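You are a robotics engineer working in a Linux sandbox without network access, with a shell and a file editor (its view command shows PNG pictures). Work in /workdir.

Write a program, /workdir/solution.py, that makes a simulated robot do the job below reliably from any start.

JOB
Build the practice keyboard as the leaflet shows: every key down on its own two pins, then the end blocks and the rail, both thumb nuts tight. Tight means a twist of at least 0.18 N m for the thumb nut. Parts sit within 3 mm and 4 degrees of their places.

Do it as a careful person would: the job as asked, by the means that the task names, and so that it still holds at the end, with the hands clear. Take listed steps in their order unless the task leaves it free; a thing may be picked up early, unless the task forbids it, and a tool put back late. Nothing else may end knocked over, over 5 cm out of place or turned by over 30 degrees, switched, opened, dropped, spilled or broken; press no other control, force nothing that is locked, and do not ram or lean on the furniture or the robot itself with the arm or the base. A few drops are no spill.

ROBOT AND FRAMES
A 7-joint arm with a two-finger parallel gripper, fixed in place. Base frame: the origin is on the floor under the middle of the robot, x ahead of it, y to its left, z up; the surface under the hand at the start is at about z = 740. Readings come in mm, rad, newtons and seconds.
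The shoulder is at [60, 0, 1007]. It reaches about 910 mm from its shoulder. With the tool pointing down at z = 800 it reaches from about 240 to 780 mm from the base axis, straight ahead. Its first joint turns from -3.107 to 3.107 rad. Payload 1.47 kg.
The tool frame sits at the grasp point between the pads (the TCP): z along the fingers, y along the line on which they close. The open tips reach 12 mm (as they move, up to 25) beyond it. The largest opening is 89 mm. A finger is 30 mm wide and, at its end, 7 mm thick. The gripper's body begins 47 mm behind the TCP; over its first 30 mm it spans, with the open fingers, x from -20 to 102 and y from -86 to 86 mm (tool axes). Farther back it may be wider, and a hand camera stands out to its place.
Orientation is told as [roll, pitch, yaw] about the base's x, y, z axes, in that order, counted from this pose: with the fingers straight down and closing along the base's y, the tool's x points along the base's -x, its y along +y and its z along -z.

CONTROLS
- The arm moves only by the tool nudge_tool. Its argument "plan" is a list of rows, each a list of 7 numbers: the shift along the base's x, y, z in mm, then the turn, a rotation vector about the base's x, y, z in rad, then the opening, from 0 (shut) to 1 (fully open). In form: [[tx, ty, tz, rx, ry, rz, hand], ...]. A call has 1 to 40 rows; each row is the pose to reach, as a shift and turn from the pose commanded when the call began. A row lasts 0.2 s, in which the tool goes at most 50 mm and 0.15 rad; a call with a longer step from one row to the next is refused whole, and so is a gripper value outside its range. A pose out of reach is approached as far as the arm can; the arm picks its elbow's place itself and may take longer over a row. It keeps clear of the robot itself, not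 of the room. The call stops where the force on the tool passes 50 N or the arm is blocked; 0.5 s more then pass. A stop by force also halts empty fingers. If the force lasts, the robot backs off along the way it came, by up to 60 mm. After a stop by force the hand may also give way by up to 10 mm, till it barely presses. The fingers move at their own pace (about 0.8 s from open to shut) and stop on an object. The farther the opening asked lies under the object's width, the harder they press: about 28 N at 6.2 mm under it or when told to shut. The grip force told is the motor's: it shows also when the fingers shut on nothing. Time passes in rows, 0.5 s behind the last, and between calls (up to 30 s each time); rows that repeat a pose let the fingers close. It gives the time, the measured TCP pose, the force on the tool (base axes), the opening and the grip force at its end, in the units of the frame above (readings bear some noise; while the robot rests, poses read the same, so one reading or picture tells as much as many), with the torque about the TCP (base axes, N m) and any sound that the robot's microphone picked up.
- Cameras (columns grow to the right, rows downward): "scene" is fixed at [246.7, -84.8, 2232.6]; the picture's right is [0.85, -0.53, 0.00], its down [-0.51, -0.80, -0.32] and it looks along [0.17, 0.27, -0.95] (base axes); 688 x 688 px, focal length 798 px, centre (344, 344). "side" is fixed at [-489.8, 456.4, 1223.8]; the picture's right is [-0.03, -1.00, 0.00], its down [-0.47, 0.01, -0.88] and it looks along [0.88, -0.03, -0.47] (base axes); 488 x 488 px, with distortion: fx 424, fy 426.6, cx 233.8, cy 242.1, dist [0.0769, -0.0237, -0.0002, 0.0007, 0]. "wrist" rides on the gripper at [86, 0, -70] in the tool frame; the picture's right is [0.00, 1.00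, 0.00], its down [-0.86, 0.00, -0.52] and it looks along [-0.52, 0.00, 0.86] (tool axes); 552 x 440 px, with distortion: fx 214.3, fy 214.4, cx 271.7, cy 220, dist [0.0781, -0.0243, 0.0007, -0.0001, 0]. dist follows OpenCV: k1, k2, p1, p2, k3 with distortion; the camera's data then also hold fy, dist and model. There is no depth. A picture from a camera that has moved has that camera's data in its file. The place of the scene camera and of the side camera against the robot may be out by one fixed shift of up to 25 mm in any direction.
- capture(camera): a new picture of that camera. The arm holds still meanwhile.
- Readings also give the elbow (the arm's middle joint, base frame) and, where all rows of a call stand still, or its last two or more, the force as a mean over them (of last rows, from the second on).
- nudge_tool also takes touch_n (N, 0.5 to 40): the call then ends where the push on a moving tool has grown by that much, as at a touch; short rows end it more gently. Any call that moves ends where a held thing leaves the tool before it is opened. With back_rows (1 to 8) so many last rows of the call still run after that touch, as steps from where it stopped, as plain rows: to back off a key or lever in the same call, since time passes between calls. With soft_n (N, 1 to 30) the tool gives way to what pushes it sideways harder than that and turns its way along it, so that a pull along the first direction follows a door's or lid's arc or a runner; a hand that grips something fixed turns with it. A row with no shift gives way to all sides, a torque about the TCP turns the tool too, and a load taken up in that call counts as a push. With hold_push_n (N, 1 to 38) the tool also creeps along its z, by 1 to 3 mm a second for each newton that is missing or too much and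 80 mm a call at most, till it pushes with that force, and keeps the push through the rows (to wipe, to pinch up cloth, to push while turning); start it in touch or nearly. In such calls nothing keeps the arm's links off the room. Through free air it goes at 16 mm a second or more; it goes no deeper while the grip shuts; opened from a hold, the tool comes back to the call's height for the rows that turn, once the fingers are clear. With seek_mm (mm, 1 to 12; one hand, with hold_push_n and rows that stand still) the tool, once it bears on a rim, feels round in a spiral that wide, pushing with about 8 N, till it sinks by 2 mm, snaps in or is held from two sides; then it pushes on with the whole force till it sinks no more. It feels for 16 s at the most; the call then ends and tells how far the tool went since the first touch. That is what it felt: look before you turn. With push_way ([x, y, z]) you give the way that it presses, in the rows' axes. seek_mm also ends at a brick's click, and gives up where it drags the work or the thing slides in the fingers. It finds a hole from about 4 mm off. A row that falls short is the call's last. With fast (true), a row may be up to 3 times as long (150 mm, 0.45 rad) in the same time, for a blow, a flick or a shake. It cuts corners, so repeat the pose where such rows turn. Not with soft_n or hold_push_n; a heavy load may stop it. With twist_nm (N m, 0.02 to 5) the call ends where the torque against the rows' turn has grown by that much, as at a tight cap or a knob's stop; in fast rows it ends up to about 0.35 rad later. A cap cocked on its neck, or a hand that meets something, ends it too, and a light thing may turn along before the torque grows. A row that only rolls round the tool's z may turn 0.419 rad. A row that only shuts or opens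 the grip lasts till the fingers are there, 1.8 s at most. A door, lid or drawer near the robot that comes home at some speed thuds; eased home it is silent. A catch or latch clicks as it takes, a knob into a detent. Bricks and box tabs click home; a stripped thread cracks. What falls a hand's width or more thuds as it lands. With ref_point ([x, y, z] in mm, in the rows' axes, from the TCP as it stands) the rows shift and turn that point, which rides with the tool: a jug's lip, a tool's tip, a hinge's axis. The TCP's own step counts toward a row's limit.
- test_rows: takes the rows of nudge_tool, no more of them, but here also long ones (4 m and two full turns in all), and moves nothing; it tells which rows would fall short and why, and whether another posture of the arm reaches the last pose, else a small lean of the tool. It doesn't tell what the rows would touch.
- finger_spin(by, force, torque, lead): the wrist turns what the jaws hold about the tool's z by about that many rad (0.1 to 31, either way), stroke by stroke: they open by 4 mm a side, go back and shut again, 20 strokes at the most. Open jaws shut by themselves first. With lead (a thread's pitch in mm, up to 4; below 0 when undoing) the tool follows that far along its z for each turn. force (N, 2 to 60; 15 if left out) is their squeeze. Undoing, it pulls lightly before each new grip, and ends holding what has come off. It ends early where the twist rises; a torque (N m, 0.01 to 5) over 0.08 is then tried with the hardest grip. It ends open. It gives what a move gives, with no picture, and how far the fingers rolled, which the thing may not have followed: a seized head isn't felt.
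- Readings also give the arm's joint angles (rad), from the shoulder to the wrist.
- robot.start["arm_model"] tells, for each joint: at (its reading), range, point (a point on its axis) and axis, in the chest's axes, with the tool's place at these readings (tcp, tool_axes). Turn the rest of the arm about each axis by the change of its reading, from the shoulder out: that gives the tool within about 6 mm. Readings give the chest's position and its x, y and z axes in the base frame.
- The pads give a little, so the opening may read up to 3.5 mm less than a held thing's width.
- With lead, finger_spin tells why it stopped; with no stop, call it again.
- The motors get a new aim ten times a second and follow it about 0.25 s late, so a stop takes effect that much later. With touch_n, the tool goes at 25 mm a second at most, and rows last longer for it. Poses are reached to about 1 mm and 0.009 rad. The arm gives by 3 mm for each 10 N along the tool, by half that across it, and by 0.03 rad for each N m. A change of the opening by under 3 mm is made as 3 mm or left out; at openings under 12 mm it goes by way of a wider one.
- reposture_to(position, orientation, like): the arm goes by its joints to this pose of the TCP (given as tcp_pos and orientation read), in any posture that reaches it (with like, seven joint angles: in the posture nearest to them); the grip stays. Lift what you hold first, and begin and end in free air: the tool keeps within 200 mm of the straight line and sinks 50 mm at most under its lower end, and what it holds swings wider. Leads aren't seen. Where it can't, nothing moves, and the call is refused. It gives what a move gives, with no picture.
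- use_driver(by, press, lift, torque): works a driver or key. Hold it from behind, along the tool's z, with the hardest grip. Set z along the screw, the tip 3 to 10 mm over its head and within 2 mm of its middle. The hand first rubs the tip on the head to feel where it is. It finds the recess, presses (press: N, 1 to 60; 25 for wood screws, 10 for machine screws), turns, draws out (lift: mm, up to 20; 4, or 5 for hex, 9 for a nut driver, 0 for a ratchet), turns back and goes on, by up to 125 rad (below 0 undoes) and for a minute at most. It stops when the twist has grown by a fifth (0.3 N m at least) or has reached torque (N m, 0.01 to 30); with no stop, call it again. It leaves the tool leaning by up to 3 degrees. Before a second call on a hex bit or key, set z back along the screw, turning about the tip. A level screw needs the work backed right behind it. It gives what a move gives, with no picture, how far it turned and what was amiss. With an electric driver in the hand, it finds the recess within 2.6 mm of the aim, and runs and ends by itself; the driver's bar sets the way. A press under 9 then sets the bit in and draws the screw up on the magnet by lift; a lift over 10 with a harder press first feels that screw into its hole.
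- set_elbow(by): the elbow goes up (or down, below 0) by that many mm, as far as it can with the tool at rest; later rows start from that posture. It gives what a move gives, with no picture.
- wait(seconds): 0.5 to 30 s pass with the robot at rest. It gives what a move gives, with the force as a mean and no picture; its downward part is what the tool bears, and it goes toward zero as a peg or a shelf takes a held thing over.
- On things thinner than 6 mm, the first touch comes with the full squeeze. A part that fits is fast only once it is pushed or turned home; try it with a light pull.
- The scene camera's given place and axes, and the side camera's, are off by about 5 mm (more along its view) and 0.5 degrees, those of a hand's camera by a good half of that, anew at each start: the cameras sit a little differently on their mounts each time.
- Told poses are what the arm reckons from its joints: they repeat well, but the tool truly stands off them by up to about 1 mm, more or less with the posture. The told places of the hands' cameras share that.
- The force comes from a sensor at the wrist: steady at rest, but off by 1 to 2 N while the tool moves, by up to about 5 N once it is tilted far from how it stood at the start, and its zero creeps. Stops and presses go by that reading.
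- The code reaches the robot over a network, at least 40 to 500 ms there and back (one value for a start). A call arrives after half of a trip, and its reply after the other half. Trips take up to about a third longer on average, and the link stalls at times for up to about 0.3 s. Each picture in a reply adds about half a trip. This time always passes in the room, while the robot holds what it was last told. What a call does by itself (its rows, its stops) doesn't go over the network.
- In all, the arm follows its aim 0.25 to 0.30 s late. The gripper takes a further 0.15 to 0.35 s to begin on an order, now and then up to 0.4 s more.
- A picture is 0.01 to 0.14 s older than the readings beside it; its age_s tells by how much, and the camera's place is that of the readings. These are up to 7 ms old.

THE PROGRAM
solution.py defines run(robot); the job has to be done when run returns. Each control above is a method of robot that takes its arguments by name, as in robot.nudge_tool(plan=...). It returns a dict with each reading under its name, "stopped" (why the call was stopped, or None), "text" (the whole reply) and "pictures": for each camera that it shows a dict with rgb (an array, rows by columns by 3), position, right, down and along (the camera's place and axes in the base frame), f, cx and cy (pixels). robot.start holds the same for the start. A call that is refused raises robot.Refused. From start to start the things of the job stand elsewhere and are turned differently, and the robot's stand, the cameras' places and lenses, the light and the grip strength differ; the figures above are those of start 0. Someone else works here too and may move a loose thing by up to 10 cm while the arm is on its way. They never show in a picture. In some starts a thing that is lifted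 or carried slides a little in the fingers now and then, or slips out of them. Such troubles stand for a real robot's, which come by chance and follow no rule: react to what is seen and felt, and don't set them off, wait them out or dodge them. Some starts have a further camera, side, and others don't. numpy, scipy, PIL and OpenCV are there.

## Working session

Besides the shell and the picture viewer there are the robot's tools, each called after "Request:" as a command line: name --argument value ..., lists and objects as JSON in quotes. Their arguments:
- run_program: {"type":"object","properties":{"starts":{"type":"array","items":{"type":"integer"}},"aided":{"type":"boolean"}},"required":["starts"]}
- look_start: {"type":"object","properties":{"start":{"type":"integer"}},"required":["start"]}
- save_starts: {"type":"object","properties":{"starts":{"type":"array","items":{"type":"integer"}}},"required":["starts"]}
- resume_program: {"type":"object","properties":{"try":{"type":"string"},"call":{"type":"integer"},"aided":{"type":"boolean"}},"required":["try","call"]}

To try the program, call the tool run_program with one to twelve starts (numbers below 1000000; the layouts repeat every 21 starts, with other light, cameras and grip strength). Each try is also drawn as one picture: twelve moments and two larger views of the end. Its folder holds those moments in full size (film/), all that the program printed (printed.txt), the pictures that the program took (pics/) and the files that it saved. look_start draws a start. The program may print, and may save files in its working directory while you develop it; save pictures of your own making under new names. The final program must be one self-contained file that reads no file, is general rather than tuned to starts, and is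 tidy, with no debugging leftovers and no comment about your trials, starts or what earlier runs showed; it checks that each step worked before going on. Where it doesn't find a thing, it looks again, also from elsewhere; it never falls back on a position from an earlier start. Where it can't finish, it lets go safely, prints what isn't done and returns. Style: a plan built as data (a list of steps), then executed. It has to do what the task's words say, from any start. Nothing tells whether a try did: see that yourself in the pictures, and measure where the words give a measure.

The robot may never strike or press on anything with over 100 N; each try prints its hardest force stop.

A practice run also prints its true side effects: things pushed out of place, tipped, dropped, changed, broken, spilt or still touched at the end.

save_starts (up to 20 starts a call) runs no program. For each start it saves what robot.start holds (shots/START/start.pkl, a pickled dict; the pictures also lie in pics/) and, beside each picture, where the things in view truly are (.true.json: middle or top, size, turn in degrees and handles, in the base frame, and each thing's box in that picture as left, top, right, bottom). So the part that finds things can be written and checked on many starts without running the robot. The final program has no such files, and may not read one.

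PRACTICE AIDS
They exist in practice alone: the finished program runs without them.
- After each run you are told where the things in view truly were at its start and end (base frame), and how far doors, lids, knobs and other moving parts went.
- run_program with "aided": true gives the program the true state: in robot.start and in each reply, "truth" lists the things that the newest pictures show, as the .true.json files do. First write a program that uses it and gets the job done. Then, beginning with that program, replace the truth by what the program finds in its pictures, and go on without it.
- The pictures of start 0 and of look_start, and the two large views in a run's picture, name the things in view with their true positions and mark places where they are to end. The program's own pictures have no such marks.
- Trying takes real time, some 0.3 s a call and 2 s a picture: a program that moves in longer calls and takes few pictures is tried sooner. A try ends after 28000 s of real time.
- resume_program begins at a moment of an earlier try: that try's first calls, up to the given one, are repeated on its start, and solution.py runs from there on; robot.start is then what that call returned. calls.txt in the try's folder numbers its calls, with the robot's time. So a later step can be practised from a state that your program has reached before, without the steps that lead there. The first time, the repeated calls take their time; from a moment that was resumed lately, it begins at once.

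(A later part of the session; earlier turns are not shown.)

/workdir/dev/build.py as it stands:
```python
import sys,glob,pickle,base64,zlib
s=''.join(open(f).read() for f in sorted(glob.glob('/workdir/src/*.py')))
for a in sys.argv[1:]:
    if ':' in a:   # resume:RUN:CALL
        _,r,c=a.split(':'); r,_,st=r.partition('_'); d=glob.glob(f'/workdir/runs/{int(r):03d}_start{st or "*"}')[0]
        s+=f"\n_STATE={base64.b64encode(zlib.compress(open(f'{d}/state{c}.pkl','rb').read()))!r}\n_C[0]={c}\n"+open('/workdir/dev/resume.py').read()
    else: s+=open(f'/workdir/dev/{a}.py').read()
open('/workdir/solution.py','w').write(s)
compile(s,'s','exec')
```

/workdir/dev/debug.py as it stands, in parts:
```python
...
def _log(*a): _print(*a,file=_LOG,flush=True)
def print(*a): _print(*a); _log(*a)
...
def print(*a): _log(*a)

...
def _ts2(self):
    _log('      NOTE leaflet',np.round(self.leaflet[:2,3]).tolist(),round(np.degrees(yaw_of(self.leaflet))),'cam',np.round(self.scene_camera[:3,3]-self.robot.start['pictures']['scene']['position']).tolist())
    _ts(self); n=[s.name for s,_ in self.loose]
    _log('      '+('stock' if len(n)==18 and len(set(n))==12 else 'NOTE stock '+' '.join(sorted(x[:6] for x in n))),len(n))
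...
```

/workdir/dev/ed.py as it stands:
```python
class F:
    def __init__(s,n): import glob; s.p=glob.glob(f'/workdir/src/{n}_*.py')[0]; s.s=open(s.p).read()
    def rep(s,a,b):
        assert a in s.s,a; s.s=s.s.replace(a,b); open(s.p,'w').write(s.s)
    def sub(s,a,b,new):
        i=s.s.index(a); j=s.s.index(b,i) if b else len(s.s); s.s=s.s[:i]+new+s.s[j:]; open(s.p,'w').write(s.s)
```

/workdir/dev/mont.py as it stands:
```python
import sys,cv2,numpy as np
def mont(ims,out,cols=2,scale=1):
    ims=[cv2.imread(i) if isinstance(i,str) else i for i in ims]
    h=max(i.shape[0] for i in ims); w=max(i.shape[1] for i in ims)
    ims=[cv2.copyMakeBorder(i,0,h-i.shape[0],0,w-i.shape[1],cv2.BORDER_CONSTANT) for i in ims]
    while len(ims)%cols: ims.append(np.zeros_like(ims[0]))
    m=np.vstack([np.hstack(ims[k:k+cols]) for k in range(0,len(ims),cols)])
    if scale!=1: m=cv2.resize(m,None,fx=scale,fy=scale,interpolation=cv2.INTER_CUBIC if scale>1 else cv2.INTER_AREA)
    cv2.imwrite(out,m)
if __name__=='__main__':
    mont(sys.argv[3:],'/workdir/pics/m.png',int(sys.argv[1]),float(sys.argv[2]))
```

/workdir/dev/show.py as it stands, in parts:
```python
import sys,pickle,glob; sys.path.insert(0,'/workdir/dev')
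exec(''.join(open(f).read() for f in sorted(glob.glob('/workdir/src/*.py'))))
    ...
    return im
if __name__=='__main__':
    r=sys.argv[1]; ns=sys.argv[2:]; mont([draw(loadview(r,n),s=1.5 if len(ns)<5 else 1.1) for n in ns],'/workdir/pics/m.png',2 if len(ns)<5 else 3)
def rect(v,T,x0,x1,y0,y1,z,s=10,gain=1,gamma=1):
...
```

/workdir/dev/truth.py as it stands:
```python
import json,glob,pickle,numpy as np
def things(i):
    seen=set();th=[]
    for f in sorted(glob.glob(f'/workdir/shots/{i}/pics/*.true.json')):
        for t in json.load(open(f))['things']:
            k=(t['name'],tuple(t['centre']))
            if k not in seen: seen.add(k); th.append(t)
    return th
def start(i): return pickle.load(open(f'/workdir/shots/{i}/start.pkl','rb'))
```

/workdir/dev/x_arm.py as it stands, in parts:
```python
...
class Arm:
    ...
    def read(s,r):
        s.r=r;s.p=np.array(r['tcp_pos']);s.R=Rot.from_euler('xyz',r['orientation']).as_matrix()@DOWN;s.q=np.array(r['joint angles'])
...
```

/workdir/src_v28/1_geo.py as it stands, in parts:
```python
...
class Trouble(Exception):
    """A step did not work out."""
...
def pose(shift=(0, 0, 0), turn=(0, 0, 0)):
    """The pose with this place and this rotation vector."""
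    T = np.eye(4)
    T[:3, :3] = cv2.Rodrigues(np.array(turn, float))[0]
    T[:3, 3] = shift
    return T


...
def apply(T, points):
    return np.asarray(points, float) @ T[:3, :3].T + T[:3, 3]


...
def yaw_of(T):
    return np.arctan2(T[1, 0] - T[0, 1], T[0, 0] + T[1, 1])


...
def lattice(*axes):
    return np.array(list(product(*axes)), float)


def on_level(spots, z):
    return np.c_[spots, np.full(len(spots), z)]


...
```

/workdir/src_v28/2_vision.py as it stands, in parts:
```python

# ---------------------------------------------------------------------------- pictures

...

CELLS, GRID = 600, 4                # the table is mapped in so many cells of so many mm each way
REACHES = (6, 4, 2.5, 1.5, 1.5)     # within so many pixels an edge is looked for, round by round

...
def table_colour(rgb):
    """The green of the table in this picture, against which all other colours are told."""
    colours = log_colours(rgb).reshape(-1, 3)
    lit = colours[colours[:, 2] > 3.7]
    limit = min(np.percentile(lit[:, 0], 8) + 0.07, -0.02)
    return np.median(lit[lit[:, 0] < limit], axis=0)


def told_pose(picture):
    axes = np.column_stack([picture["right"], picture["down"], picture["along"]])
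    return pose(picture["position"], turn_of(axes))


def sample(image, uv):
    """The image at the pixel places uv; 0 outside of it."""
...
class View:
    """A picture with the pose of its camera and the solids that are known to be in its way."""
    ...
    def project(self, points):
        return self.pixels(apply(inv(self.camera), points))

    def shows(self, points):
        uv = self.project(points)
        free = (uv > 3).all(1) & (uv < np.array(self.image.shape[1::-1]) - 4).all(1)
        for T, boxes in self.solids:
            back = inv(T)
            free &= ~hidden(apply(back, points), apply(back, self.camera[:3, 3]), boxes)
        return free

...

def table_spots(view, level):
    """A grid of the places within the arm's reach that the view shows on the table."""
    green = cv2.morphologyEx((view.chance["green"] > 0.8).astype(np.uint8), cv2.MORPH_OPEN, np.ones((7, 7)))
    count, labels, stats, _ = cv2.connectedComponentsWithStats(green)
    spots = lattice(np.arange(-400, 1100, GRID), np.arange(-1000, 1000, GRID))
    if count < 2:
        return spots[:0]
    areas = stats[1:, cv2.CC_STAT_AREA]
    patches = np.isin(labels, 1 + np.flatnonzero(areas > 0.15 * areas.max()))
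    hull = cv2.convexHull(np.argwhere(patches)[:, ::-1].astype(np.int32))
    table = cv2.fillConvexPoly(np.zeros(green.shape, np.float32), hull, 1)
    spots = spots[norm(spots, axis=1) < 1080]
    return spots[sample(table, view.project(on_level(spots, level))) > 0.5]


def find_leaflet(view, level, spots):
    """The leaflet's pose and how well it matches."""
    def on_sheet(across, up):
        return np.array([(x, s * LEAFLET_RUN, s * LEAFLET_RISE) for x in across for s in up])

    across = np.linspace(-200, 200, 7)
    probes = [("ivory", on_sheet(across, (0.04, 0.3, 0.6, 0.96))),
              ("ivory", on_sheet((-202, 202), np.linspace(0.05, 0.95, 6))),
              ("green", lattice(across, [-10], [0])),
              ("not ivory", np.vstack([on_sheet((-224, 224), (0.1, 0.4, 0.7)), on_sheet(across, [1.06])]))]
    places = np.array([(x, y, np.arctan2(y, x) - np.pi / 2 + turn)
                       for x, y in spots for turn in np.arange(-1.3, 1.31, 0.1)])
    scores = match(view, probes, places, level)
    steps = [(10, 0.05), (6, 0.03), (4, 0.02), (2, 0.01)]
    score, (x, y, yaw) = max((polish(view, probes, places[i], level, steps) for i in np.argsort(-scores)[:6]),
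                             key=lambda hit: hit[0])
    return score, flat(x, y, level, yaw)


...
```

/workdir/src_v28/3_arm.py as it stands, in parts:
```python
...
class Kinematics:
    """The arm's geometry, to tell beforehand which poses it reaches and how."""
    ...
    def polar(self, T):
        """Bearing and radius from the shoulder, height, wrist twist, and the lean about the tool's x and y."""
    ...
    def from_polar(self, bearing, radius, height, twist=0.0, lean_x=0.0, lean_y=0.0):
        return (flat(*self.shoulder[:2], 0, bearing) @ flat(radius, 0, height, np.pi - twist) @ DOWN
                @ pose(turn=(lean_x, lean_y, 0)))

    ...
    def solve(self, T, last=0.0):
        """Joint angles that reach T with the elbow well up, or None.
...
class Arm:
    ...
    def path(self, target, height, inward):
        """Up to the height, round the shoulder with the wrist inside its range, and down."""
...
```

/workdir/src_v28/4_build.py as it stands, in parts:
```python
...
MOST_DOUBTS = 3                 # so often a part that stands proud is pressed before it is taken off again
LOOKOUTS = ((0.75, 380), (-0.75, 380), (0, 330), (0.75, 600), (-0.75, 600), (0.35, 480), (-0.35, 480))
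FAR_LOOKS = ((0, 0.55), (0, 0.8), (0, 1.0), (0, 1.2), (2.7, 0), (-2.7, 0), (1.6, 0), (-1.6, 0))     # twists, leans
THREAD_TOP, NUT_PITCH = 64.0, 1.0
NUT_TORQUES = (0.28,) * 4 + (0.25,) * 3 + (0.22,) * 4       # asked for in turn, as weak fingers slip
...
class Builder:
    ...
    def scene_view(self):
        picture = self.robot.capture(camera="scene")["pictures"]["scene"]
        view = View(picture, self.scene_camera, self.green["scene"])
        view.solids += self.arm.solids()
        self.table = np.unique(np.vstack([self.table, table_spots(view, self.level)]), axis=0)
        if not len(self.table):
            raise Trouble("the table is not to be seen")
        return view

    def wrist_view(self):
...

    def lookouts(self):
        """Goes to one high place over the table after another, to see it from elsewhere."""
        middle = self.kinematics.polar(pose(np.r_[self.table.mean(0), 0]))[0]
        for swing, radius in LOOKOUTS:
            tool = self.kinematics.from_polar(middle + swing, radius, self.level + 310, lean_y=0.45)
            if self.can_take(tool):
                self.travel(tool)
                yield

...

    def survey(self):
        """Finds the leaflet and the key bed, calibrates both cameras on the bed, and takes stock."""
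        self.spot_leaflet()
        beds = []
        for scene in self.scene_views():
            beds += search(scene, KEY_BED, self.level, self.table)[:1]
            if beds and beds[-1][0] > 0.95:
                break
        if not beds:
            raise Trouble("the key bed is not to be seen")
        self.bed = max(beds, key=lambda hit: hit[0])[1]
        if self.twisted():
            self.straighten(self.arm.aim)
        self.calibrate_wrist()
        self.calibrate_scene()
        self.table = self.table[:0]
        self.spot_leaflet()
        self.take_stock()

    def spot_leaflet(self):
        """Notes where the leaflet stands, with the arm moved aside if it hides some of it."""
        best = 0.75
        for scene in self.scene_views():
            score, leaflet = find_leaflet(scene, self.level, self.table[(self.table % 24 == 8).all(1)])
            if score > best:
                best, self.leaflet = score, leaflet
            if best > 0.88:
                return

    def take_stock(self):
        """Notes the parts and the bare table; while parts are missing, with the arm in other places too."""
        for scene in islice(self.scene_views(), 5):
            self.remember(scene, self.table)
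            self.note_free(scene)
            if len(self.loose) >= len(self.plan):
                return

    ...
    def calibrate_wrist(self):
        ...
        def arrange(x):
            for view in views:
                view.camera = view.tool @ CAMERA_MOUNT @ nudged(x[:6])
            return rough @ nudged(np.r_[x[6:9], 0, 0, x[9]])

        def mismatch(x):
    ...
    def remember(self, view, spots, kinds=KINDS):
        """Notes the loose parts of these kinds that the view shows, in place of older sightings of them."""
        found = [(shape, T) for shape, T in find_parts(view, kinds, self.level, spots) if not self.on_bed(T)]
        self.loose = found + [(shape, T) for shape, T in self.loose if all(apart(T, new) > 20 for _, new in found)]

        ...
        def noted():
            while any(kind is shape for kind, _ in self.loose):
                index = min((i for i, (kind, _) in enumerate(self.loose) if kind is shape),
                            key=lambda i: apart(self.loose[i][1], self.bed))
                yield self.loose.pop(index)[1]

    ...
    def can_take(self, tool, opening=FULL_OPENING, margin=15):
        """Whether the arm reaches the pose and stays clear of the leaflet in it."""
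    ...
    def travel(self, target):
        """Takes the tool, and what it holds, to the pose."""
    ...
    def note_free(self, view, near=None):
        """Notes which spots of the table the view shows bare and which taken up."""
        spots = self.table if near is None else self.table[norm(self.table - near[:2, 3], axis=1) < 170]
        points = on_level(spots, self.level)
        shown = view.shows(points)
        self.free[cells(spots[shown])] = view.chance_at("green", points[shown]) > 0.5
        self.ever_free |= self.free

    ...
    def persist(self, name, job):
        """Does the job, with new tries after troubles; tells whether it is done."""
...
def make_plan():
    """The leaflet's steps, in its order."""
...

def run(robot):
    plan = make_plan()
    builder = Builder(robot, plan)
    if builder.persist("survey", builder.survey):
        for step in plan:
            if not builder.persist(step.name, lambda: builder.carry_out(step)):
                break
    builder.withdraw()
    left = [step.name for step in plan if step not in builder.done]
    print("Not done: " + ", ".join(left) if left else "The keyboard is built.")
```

Request:
save_starts --starts '[220,221,222,223,224,225,226,227,228,229,230,231,232,233,234,235,236,237,238,239]'

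```text
shots/220: start.pkl, pics/000_scene.true.json, pics/000_wrist.true.json, pics/000_side.true.json
shots/221: start.pkl, pics/000_scene.true.json, pics/000_wrist.true.json, pics/000_side.true.json
shots/222: start.pkl, pics/000_scene.true.json, pics/000_wrist.true.json, pics/000_side.true.json
shots/223: start.pkl, pics/000_scene.true.json, pics/000_wrist.true.json, pics/000_side.true.json
shots/224: start.pkl, pics/000_scene.true.json, pics/000_wrist.true.json, pics/000_side.true.json
shots/225: start.pkl, pics/000_scene.true.json, pics/000_wrist.true.json, pics/000_side.true.json
shots/226: start.pkl, pics/000_scene.true.json, pics/000_wrist.true.json, pics/000_side.true.json
shots/227: start.pkl, pics/000_scene.true.json, pics/000_wrist.true.json, pics/000_side.true.json
shots/228: start.pkl, pics/000_scene.true.json, pics/000_wrist.true.json, pics/000_side.true.json
shots/229: start.pkl, pics/000_scene.true.json, pics/000_wrist.true.json, pics/000_side.true.json
shots/230: start.pkl, pics/000_scene.true.json, pics/000_wrist.true.json, pics/000_side.true.json
shots/231: start.pkl, pics/000_scene.true.json, pics/000_wrist.true.json, pics/000_side.true.json
shots/232: start.pkl, pics/000_scene.true.json, pics/000_wrist.true.json, pics/000_side.true.json
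shots/233: start.pkl, pics/000_scene.true.json, pics/000_wrist.true.json, pics/000_side.true.json
shots/234: start.pkl, pics/000_scene.true.json, pics/000_wrist.true.json, pics/000_side.true.json
shots/235: start.pkl, pics/000_scene.true.json, pics/000_wrist.true.json, pics/000_side.true.json
shots/236: start.pkl, pics/000_scene.true.json, pics/000_wrist.true.json, pics/000_side.true.json
shots/237: start.pkl, pics/000_scene.true.json, pics/000_wrist.true.json, pics/000_side.true.json
shots/238: start.pkl, pics/000_scene.true.json, pics/000_wrist.true.json, pics/000_side.true.json
shots/239: start.pkl, pics/000_scene.true.json, pics/000_wrist.true.json, pics/000_side.true.json
```

Request:
save_starts --starts '[240,241,242,243,244,245,246,247,248,249,250,251,252,253,254,255,256,257,258,259]'

```text
shots/240: start.pkl, pics/000_scene.true.json, pics/000_wrist.true.json, pics/000_side.true.json
shots/241: start.pkl, pics/000_scene.true.json, pics/000_wrist.true.json, pics/000_side.true.json
shots/242: start.pkl, pics/000_scene.true.json, pics/000_wrist.true.json, pics/000_side.true.json
shots/243: start.pkl, pics/000_scene.true.json, pics/000_wrist.true.json, pics/000_side.true.json
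shots/244: start.pkl, pics/000_scene.true.json, pics/000_wrist.true.json, pics/000_side.true.json
shots/245: start.pkl, pics/000_scene.true.json, pics/000_wrist.true.json, pics/000_side.true.json
shots/246: start.pkl, pics/000_scene.true.json, pics/000_wrist.true.json, pics/000_side.true.json
shots/247: start.pkl, pics/000_scene.true.json, pics/000_wrist.true.json, pics/000_side.true.json
shots/248: start.pkl, pics/000_scene.true.json, pics/000_wrist.true.json, pics/000_side.true.json
shots/249: start.pkl, pics/000_scene.true.json, pics/000_wrist.true.json, pics/000_side.true.json
shots/250: start.pkl, pics/000_scene.true.json, pics/000_wrist.true.json, pics/000_side.true.json
shots/251: start.pkl, pics/000_scene.true.json, pics/000_wrist.true.json, pics/000_side.true.json
shots/252: start.pkl, pics/000_scene.true.json, pics/000_wrist.true.json, pics/000_side.true.json
shots/253: start.pkl, pics/000_scene.true.json, pics/000_wrist.true.json, pics/000_side.true.json
shots/254: start.pkl, pics/000_scene.true.json, pics/000_wrist.true.json, pics/000_side.true.json
shots/255: start.pkl, pics/000_scene.true.json, pics/000_wrist.true.json, pics/000_side.true.json
shots/256: start.pkl, pics/000_scene.true.json, pics/000_wrist.true.json, pics/000_side.true.json
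shots/257: start.pkl, pics/000_scene.true.json, pics/000_wrist.true.json, pics/000_side.true.json
shots/258: start.pkl, pics/000_scene.true.json, pics/000_wrist.true.json, pics/000_side.true.json
shots/259: start.pkl, pics/000_scene.true.json, pics/000_wrist.true.json, pics/000_side.true.json
```

```bash
cd /workdir
cat > /tmp/c13.py <<'E'
import sys; sys.path.insert(0,'/workdir/dev')
from show import *
from truth import *
from multiprocessing import Pool
def one(i):
    st=start(i); p=st['pictures']['scene']
    v=View(p,told_pose(p),table_colour(p['rgb'])); tb=table_spots(v,740)
    s,T=find_leaflet(v,740,tb[(tb%24==8).all(1)])
    im=p['rgb'][...,::-1].copy()
    cv2.polylines(im,[v.project(apply(T,[(-212,0,0),(212,0,0),(212,152,260),(-212,152,260)])).round().astype(np.int32)],True,(255,0,255),3)
    cv2.putText(im,f'{i} {s:.2f}',(10,60),0,2,(0,255,255),5)
    return i,s,len(tb),p['position'],cv2.resize(im,(150,150),interpolation=cv2.INTER_AREA),T
if __name__=='__main__':
    ids=[i for i in sorted(int(d.split('/')[-1]) for d in glob.glob('shots/*'))]
    with Pool(2) as P: R=P.map(one,ids)
    pickle.dump([(r[0],r[1],r[5]) for r in R],open('/tmp/leaf.pkl','wb'))
    mont([r[4] for r in R if r[0]>=100],'/workdir/pics/m.png',10)
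    pos=np.array([r[3] for r in R]); print(pos.min(0),pos.max(0)); print(sorted((r[2],r[0]) for r in R)[:6]); print([(r[0],round(r[1],2)) for r in R if r[1]<.8])
E
OMP_NUM_THREADS=1 python3 /tmp/c13.py
```

```text
[-112.3 -576.5 1841.5] [ 713.7  664.5 2266.1]
[(44270, 215), (44325, 110), (48838, 205), (49465, 222), (49931, 225), (51096, 257)]
[(18, np.float64(0.72)), (110, np.float64(0.62)), (200, np.float64(0.77)), (222, np.float64(0.73)), (225, np.float64(0.8)), (228, np.float64(0.7)), (256, np.float64(0.8))]
```

View /workdir/pics/m.png

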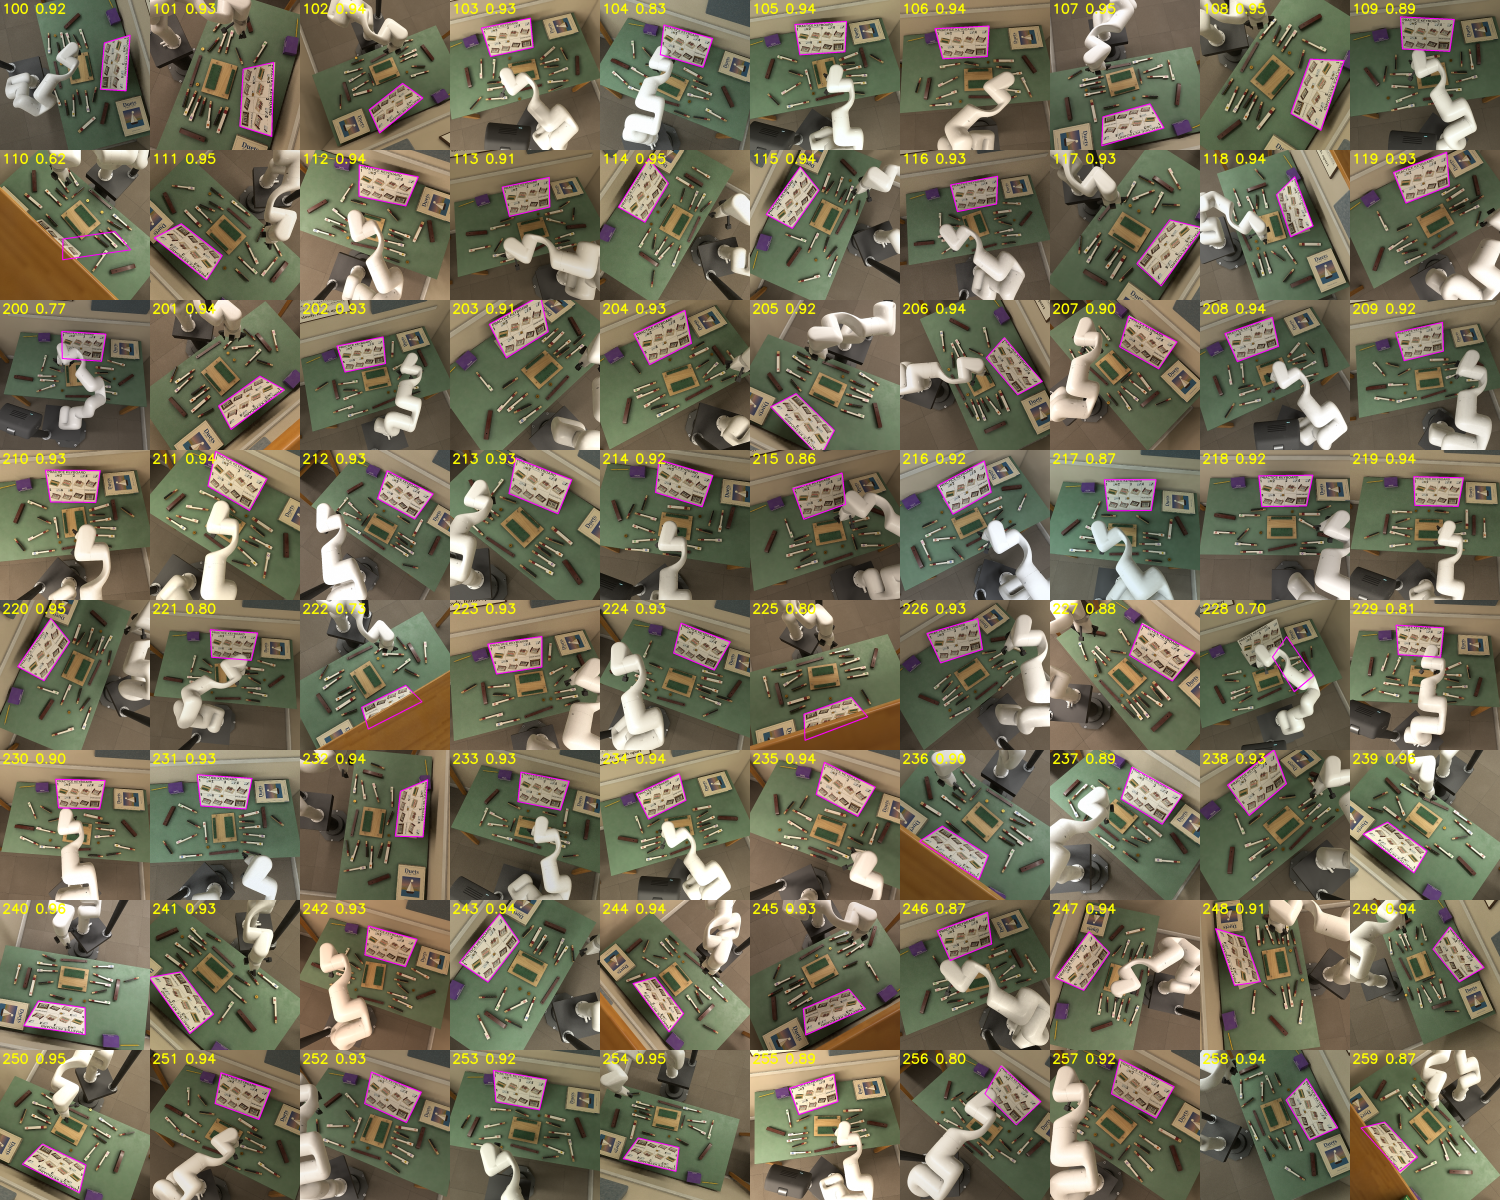

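```bash
cd /workdir && python3 - <<'E'
import sys; sys.path.insert(0,'dev')
from ed import F
v=F(2)
v.sub('''def table_spots(view, level):''','''def find_leaflet(''','''def table_spots(view, level):
    """The spots at which the view shows a large patch of the table's green."""
    green = cv2.morphologyEx((view.chance["green"] > 0.8).astype(np.uint8), cv2.MORPH_OPEN, np.ones((7, 7)))
    _, labels, stats, _ = cv2.connectedComponentsWithStats(green)
    areas = stats[1:, cv2.CC_STAT_AREA]
    patches = np.isin(labels, 1 + np.flatnonzero(areas > 0.15 * areas.max(initial=20000)))
    spots = SPOTS[sample(np.float32(patches), view.project(on_level(SPOTS, level))) > 0.5]
    return spots[view.shows(on_level(spots, level))]


''')
v.rep('''REACHES = (6, 4,''','''SPOTS = np.array([spot for spot in lattice(np.arange(-400, 1100, GRID), np.arange(-1000, 1000, GRID))
                  if spot @ spot < 1080 ** 2])
REACHES = (6, 4,''')
v.rep('''CELLS, GRID = 600, 4                # the table is mapped in so many cells of so many mm each way
''','''CELLS, GRID = 600, 4                # the table is mapped in so many cells of so many mm each way
''')
f=F(4)
f.rep('''        self.table = np.unique(np.vstack([self.table, table_spots(view, self.level)]), axis=0)
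        if not len(self.table):
            raise Trouble("the table is not to be seen")
        return view
''','''        self.note_table(view)
        return view
''')
f.sub('''    def lookouts(self):''','''    def survey(self):''','''    def note_table(self, view):
        """Widens the map of the table by what the view shows of it."""
        seen = np.vstack([self.table, table_spots(view, self.level)])
        if len(seen) < 500:
            raise Trouble("the table is not to be seen")
        self.table = SPOTS[Delaunay(cv2.convexHull(np.float32(seen))[:, 0]).find_simplex(SPOTS) >= 0]

    def lookouts(self, places=LOOKOUTS, height=310, lean=0.45):
        """Goes to one high place over the table after another, to see it from elsewhere."""
        middle = self.kinematics.polar(pose(np.r_[self.table.mean(0), 0]))[0]
        for swing, radius in places:
            tool = self.kinematics.from_polar(middle + swing, radius, self.level + height, lean_y=lean)
            if self.can_take(tool):
                self.travel(tool)
                yield

    def scene_views(self):
        """The scene camera's view as the arm stands, and then with the arm in other places."""
        yield self.scene_view()
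        for _ in self.lookouts():
            yield self.scene_view()

    def wrist_views(self, *lookouts):
        """The wrist camera's views from high over the table, for what is hidden from the scene camera."""
        for _ in self.lookouts(*lookouts):
            view = self.wrist_view()
            self.note_table(view)
            yield view

''')
f.sub('''    def spot_leaflet(self):''','''    def take_stock(self):''','''    def spot_leaflet(self):
        """Notes where the leaflet stands; while some of it is hidden, it looks from elsewhere too."""
        best = 0.75
        for view in chain(islice(self.scene_views(), 3), self.wrist_views(OUTLOOKS, 400, 0.9)):
            score, leaflet = find_leaflet(view, self.level, self.table[(self.table % 24 == 8).all(1)])
            if score > best:
                best, self.leaflet = score, leaflet
            if best > 0.88:
                return

''')
f.rep('''        for scene in self.scene_views():
            self.remember(scene, self.table)
            yield from noted()
        for _ in self.lookouts():
            self.remember(self.wrist_view(), self.table, [shape])
            yield from noted()
''','''        for scene in self.scene_views():
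            self.remember(scene, self.table)
            yield from noted()
        for view in self.wrist_views():
            self.remember(view, self.table, [shape])
            yield from noted()
''')
f.rep('''        for view in views:
            self.note_free(view)
''','''        for view in views:
            self.note_table(view)
            self.note_free(view)
''')
f.rep('''LOOKOUTS = ((0.75, 380), (-0.75, 380), (0, 330), (0.75, 600), (-0.75, 600), (0.35, 480), (-0.35, 480))
''','''LOOKOUTS = ((0.75, 380), (-0.75, 380), (0, 330), (0.75, 600), (-0.75, 600), (0.35, 480), (-0.35, 480))
OUTLOOKS = ((0, 430), (0.45, 430), (-0.45, 430))            # as the lookouts: bearings from the table's middle, radii
''')
s=open('dev/debug.py').read()
s=s.replace("_log('      NOTE leaflet',np.round(self.leaflet[:2,3]).tolist(),round(np.degrees(yaw_of(self.leaflet))),","_log('      NOTE leaflet',self.leaflet is not None and (np.round(self.leaflet[:2,3]).tolist(),round(np.degrees(yaw_of(self.leaflet)))),")
s+='''
_fl=find_leaflet
def find_leaflet(view,level,spots):
    s,T=_fl(view,level,spots); _log('      leaflet',view.n,'scene' if view.tool is None else 'wrist',round(s,2),np.round(T[:2,3]).tolist(),round(np.degrees(yaw_of(T)))); return s,T
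'''
open('dev/debug.py','w').write(s)
open('dev/x_survey.py','w').write('''
def run(robot):
    plan=make_plan(); b=Builder(robot,plan); b.persist("survey",b.survey)
    _log('OUT')
    for v in b.wrist_views(OUTLOOKS,400,0.9): find_leaflet(v,b.level,b.table[(b.table%24==8).all(1)])
    n=len(b.table)
    for v in b.wrist_views(): pass
    _pk.dump(dict(table=b.table,level=b.level,cam=b.scene_camera),open('table.pkl','wb')); _log('table',n,len(b.table))
''')
E
cat > /tmp/c14.py <<'E'
import sys,time; sys.path.insert(0,'/workdir/dev')
from show import *
from truth import *
for i in (110,222,228):
    st=start(i); K=Kinematics(st); p=st['pictures']['scene']; v=View(p,told_pose(p),table_colour(p['rgb'])); t=time.time(); print(len(table_spots(v,740)),round(time.time()-t,2))
    for r in (400,430,460):
        q=K.solve(K.from_polar(0,r,1140,lean_y=.9)); print(r,None if q is None else np.round(q,2))
E
python3 /tmp/c14.py; python3 dev/build.py debug x_survey
```

```text
31755 0.02
400 [ 0.   -0.88  0.    2.67 -0.    0.45  0.  ]
430 [ 0.   -0.75  0.    2.61 -0.    0.38  0.  ]
460 [ 0.   -0.63  0.    2.54 -0.    0.33  0.  ]
35056 0.02
400 [-0.   -0.88 -0.    2.67  0.    0.45 -0.  ]
430 [-0.   -0.75 -0.    2.61  0.    0.38 -0.  ]
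460 [-0.   -0.63 -0.    2.54  0.    0.33 -0.  ]
34651 0.02
400 [ 0.   -0.88  0.    2.67  0.    0.45  0.  ]
430 [ 0.   -0.75  0.    2.61  0.    0.38  0.  ]
460 [ 0.   -0.63  0.    2.54  0.    0.33  0.  ]
```

Request:
run_program --starts '[110,222,228]' --aided true

```text
start 110: the program ran to its end; ended at 183 s after 76 calls; force stops 0; side effects: none; picture: runs/032_start110/film.png
truly, at the start (base frame, mm): key bed middle [500.0, 115.0, 776.0], turned -97.0 degrees; red dot piano key middle [404.0, 415.0, 750.0], turned 177.0 degrees; orange dot piano key middle [518.0, -178.0, 750.0], turned -3.0 degrees; yellow dot piano key middle [371.0, -209.0, 750.0], turned -13.0 degrees; green dot piano key middle [642.0, 440.0, 750.0], turned -84.0 degrees; blue dot piano key middle [292.0, 376.0, 750.0], turned 0.0 degrees; purple dot piano key middle [273.0, -189.0, 750.0], turned 163.0 degrees; pink dot piano key middle [470.0, 376.0, 750.0], turned 178.0 degrees; wide red dot piano key middle [651.0, -281.0, 750.0], turned -177.0 degrees; black piano key middle [345.0, 345.0, 755.0], turned -169.0 degrees; black piano key middle [517.0, 355.0, 755.0], turned -176.0 degrees; black piano key middle [345.0, -59.0, 755.0], turned -95.0 degrees; black piano key middle [664.0, -53.0, 755.0], turned 176.0 degrees; black piano key middle [445.0, -152.0, 755.0], turned -3.0 degrees; end block middle [567.0, 610.0, 755.0], turned -123.0 degrees; end block middle [522.0, -399.0, 755.0], turned 138.0 degrees
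truly, at the end (base frame, mm): key bed middle [500.0, 115.0, 776.0], turned -97.0 degrees; red dot piano key middle [404.0, 415.0, 750.0], turned 177.0 degrees; orange dot piano key middle [518.0, -178.0, 750.0], turned -3.0 degrees; yellow dot piano key middle [371.0, -209.0, 750.0], turned -13.0 degrees; green dot piano key middle [642.0, 440.0, 750.0], turned -84.0 degrees; blue dot piano key middle [292.0, 376.0, 750.0], turned 0.0 degrees; purple dot piano key middle [273.0, -189.0, 750.0], turned 163.0 degrees; pink dot piano key middle [470.0, 376.0, 750.0], turned 178.0 degrees; wide red dot piano key middle [651.0, -281.0, 750.0], turned -177.0 degrees; black piano key middle [345.0, 345.0, 755.0], turned -169.0 degrees; black piano key middle [517.0, 355.0, 755.0], turned -176.0 degrees; black piano key middle [345.0, -59.0, 755.0], turned -95.0 degrees; black piano key middle [664.0, -53.0, 755.0], turned 176.0 degrees; black piano key middle [445.0, -152.0, 755.0], turned -3.0 degrees; end block middle [567.0, 610.0, 755.0], turned -123.0 degrees; end block middle [522.0, -399.0, 755.0], turned 138.0 degrees

start 222: the program ran to its end; ended at 137 s after 68 calls; force stops 0; side effects: none; picture: runs/032_start222/film.png
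truly, at the start (base frame, mm): key bed middle [472.0, 337.0, 776.0], turned -132.0 degrees; red dot piano key middle [205.0, 496.0, 750.0], turned 12.0 degrees; orange dot piano key middle [643.0, 192.0, 750.0], turned 44.0 degrees; yellow dot piano key middle [506.0, 47.0, 750.0], turned 45.0 degrees; green dot piano key middle [281.0, 589.0, 750.0], turned -128.0 degrees; blue dot piano key middle [158.0, 393.0, 750.0], turned -127.0 degrees; purple dot piano key middle [573.0, 50.0, 750.0], turned 51.0 degrees; pink dot piano key middle [111.0, 768.0, 750.0], turned -73.0 degrees; wide red dot piano key middle [715.0, 210.0, 750.0], turned 48.0 degrees; black piano key middle [83.0, 540.0, 755.0], turned -39.0 degrees; black piano key middle [318.0, 691.0, 755.0], turned -12.0 degrees; black piano key middle [505.0, -48.0, 755.0], turned -102.0 degrees; black piano key middle [778.0, 259.0, 755.0], turned -144.0 degrees; black piano key middle [606.0, 172.0, 755.0], turned 43.0 degrees; end block middle [141.0, 665.0, 755.0], turned -47.0 degrees; end block middle [760.0, 31.0, 755.0], turned -39.0 degrees
truly, at the end (base frame, mm): key bed middle [472.0, 337.0, 776.0], turned -132.0 degrees; red dot piano key middle [205.0, 496.0, 750.0], turned 12.0 degrees; orange dot piano key middle [643.0, 192.0, 750.0], turned 44.0 degrees; yellow dot piano key middle [506.0, 47.0, 750.0], turned 45.0 degrees; green dot piano key middle [281.0, 589.0, 750.0], turned -128.0 degrees; blue dot piano key middle [158.0, 393.0, 750.0], turned -127.0 degrees; purple dot piano key middle [573.0, 50.0, 750.0], turned 51.0 degrees; pink dot piano key middle [111.0, 768.0, 750.0], turned -73.0 degrees; wide red dot piano key middle [715.0, 210.0, 750.0], turned 48.0 degrees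; black piano key middle [83.0, 540.0, 755.0], turned -39.0 degrees; black piano key middle [318.0, 691.0, 755.0], turned -12.0 degrees; black piano key middle [505.0, -48.0, 755.0], turned -102.0 degrees; black piano key middle [778.0, 259.0, 755.0], turned -144.0 degrees; black piano key middle [606.0, 172.0, 755.0], turned 43.0 degrees; end block middle [141.0, 665.0, 755.0], turned -47.0 degrees; end block middle [760.0, 31.0, 755.0], turned -39.0 degrees

start 228: the program ran to its end; ended at 139 s after 56 calls; force stops 0; side effects: none; picture: runs/032_start228/film.png
truly, at the start (base frame, mm): key bed middle [475.0, 0.0, 776.0], turned -90.0 degrees; red dot piano key middle [398.0, 293.0, 750.0], turned -179.0 degrees; orange dot piano key middle [518.0, -279.0, 750.0], turned 9.0 degrees; yellow dot piano key middle [349.0, -289.0, 750.0], turned -7.0 degrees; green dot piano key middle [638.0, 318.0, 750.0], turned -8.0 degrees; blue dot piano key middle [269.0, 307.0, 750.0], turned -12.0 degrees; purple dot piano key middle [425.0, -276.0, 750.0], turned 8.0 degrees; pink dot piano key middle [449.0, 281.0, 750.0], turned -177.0 degrees; wide red dot piano key middle [591.0, -285.0, 750.0], turned -7.0 degrees; black piano key middle [346.0, 259.0, 755.0], turned 11.0 degrees; black piano key middle [562.0, 336.0, 755.0], turned 158.0 degrees; black piano key middle [281.0, -216.0, 755.0], turned -2.0 degrees; black piano key middle [590.0, -519.0, 755.0], turned -110.0 degrees; black piano key middle [501.0, -156.0, 755.0], turned -89.0 degrees; end block middle [469.0, 478.0, 755.0], turned 103.0 degrees; end block middle [520.0, -426.0, 755.0], turned -94.0 degrees
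truly, at the end (base frame, mm): key bed middle [475.0, 0.0, 776.0], turned -90.0 degrees; red dot piano key middle [398.0, 293.0, 750.0], turned -179.0 degrees; orange dot piano key middle [518.0, -279.0, 750.0], turned 9.0 degrees; yellow dot piano key middle [349.0, -289.0, 750.0], turned -7.0 degrees; green dot piano key middle [638.0, 318.0, 750.0], turned -8.0 degrees; blue dot piano key middle [269.0, 307.0, 750.0], turned -12.0 degrees; purple dot piano key middle [425.0, -276.0, 750.0], turned 8.0 degrees; pink dot piano key middle [449.0, 281.0, 750.0], turned -177.0 degrees; wide red dot piano key middle [591.0, -285.0, 750.0], turned -7.0 degrees; black piano key middle [346.0, 259.0, 755.0], turned 11.0 degrees; black piano key middle [562.0, 336.0, 755.0], turned 158.0 degrees; black piano key middle [281.0, -216.0, 755.0], turned -2.0 degrees; black piano key middle [590.0, -519.0, 755.0], turned -110.0 degrees; black piano key middle [501.0, -156.0, 755.0], turned -89.0 degrees; end block middle [469.0, 478.0, 755.0], turned 103.0 degrees; end block middle [520.0, -426.0, 755.0], turned -94.0 degrees
```

```bash
cd /workdir; ls runs | tail -8; grep -E "leaflet|table|TROUBLE|OUT|stock|REFUSED" runs/032_*/log.txt | cut -c1-260 | head -80
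```

```text
028_start38
028_start39
028_start40
028_start41
028_start50
032_start110
032_start222
032_start228
runs/032_start110/log.txt:      leaflet 1 scene 0.62 [535.0, 243.0] -39
runs/032_start110/log.txt:      leaflet 2 scene 0.63 [534.0, 243.0] -39
runs/032_start110/log.txt:      leaflet 3 scene 0.62 [534.0, 244.0] -39
runs/032_start110/log.txt:      leaflet 4 wrist 0.84 [701.0, 88.0] -87
runs/032_start110/log.txt:      leaflet 5 wrist 0.78 [704.0, 93.0] -90
runs/032_start110/log.txt:      leaflet 6 wrist 0.8 [709.0, 92.0] -87
runs/032_start110/log.txt:      leaflet 16 scene 0.62 [703.0, 89.0] -89
runs/032_start110/log.txt:      leaflet 17 scene 0.61 [703.0, 89.0] -89
runs/032_start110/log.txt:      leaflet 18 scene 0.62 [703.0, 89.0] -89
runs/032_start110/log.txt:      leaflet 19 wrist 0.86 [703.0, 86.0] -86
runs/032_start110/log.txt:      leaflet 20 wrist 0.78 [707.0, 90.0] -88
runs/032_start110/log.txt:      leaflet 21 wrist 0.82 [707.0, 86.0] -86
runs/032_start110/log.txt:      NOTE leaflet ([703.0, 86.0], -86) cam [7.0, 16.0, 1.0]
runs/032_start110/log.txt:      NOTE stock A B C D E F G black  black  black  black  black  end bl end bl high C thumb  thumb  17
runs/032_start110/log.txt:OUT
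runs/032_start110/log.txt:      leaflet 27 wrist 0.82 [705.0, 83.0] -85
runs/032_start110/log.txt:      leaflet 28 wrist 0.78 [708.0, 91.0] -88
runs/032_start110/log.txt:      leaflet 29 wrist 0.83 [705.0, 89.0] -86
runs/032_start110/log.txt:table 60647 61761
runs/032_start222/log.txt:      leaflet 1 scene 0.73 [553.0, 510.0] -49
runs/032_start222/log.txt:      leaflet 2 scene 0.73 [552.0, 510.0] -49
runs/032_start222/log.txt:      leaflet 3 scene 0.73 [552.0, 510.0] -49
runs/032_start222/log.txt:      leaflet 4 wrist 0.86 [571.0, 506.0] -48
runs/032_start222/log.txt:      leaflet 5 wrist 0.78 [571.0, 505.0] -49
runs/032_start222/log.txt:      leaflet 6 wrist 0.83 [572.0, 510.0] -47
runs/032_start222/log.txt:      leaflet 15 scene 0.73 [575.0, 508.0] -49
runs/032_start222/log.txt:      leaflet 16 scene 0.73 [574.0, 509.0] -50
runs/032_start222/log.txt:      leaflet 17 scene 0.73 [574.0, 509.0] -49
runs/032_start222/log.txt:      leaflet 18 wrist 0.86 [575.0, 508.0] -48
runs/032_start222/log.txt:      leaflet 19 wrist 0.79 [573.0, 511.0] -50
runs/032_start222/log.txt:      leaflet 20 wrist 0.82 [577.0, 515.0] -49
runs/032_start222/log.txt:      NOTE leaflet ([575.0, 508.0], -48) cam [12.0, -3.0, 1.0]
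runs/032_start222/log.txt:      stock 18
runs/032_start222/log.txt:OUT
runs/032_start222/log.txt:      leaflet 22 wrist 0.84 [575.0, 508.0] -48
runs/032_start222/log.txt:      leaflet 23 wrist 0.8 [575.0, 513.0] -50
runs/032_start222/log.txt:      leaflet 24 wrist 0.81 [577.0, 514.0] -48
runs/032_start222/log.txt:table 60273 60321
runs/032_start228/log.txt:      leaflet 1 scene 0.7 [463.0, -142.0] -163
runs/032_start228/log.txt:      leaflet 2 scene 0.92 [715.0, -80.0] -76
runs/032_start228/log.txt:      leaflet 14 scene 0.93 [717.0, -84.0] -76
runs/032_start228/log.txt:      NOTE leaflet ([717.0, -84.0], -76) cam [14.0, 1.0, -1.0]
runs/032_start228/log.txt:      NOTE stock A B C D D D E F G black  black  black  black  black  end bl end bl high C rail thumb  thumb  20
runs/032_start228/log.txt:OUT
runs/032_start228/log.txt:      leaflet 18 wrist 0.85 [712.0, -83.0] -76
runs/032_start228/log.txt:      leaflet 19 wrist 0.77 [716.0, -86.0] -76
runs/032_start228/log.txt:      leaflet 20 wrist 0.84 [711.0, -85.0] -75
runs/032_start228/log.txt:table 63027 63028
```

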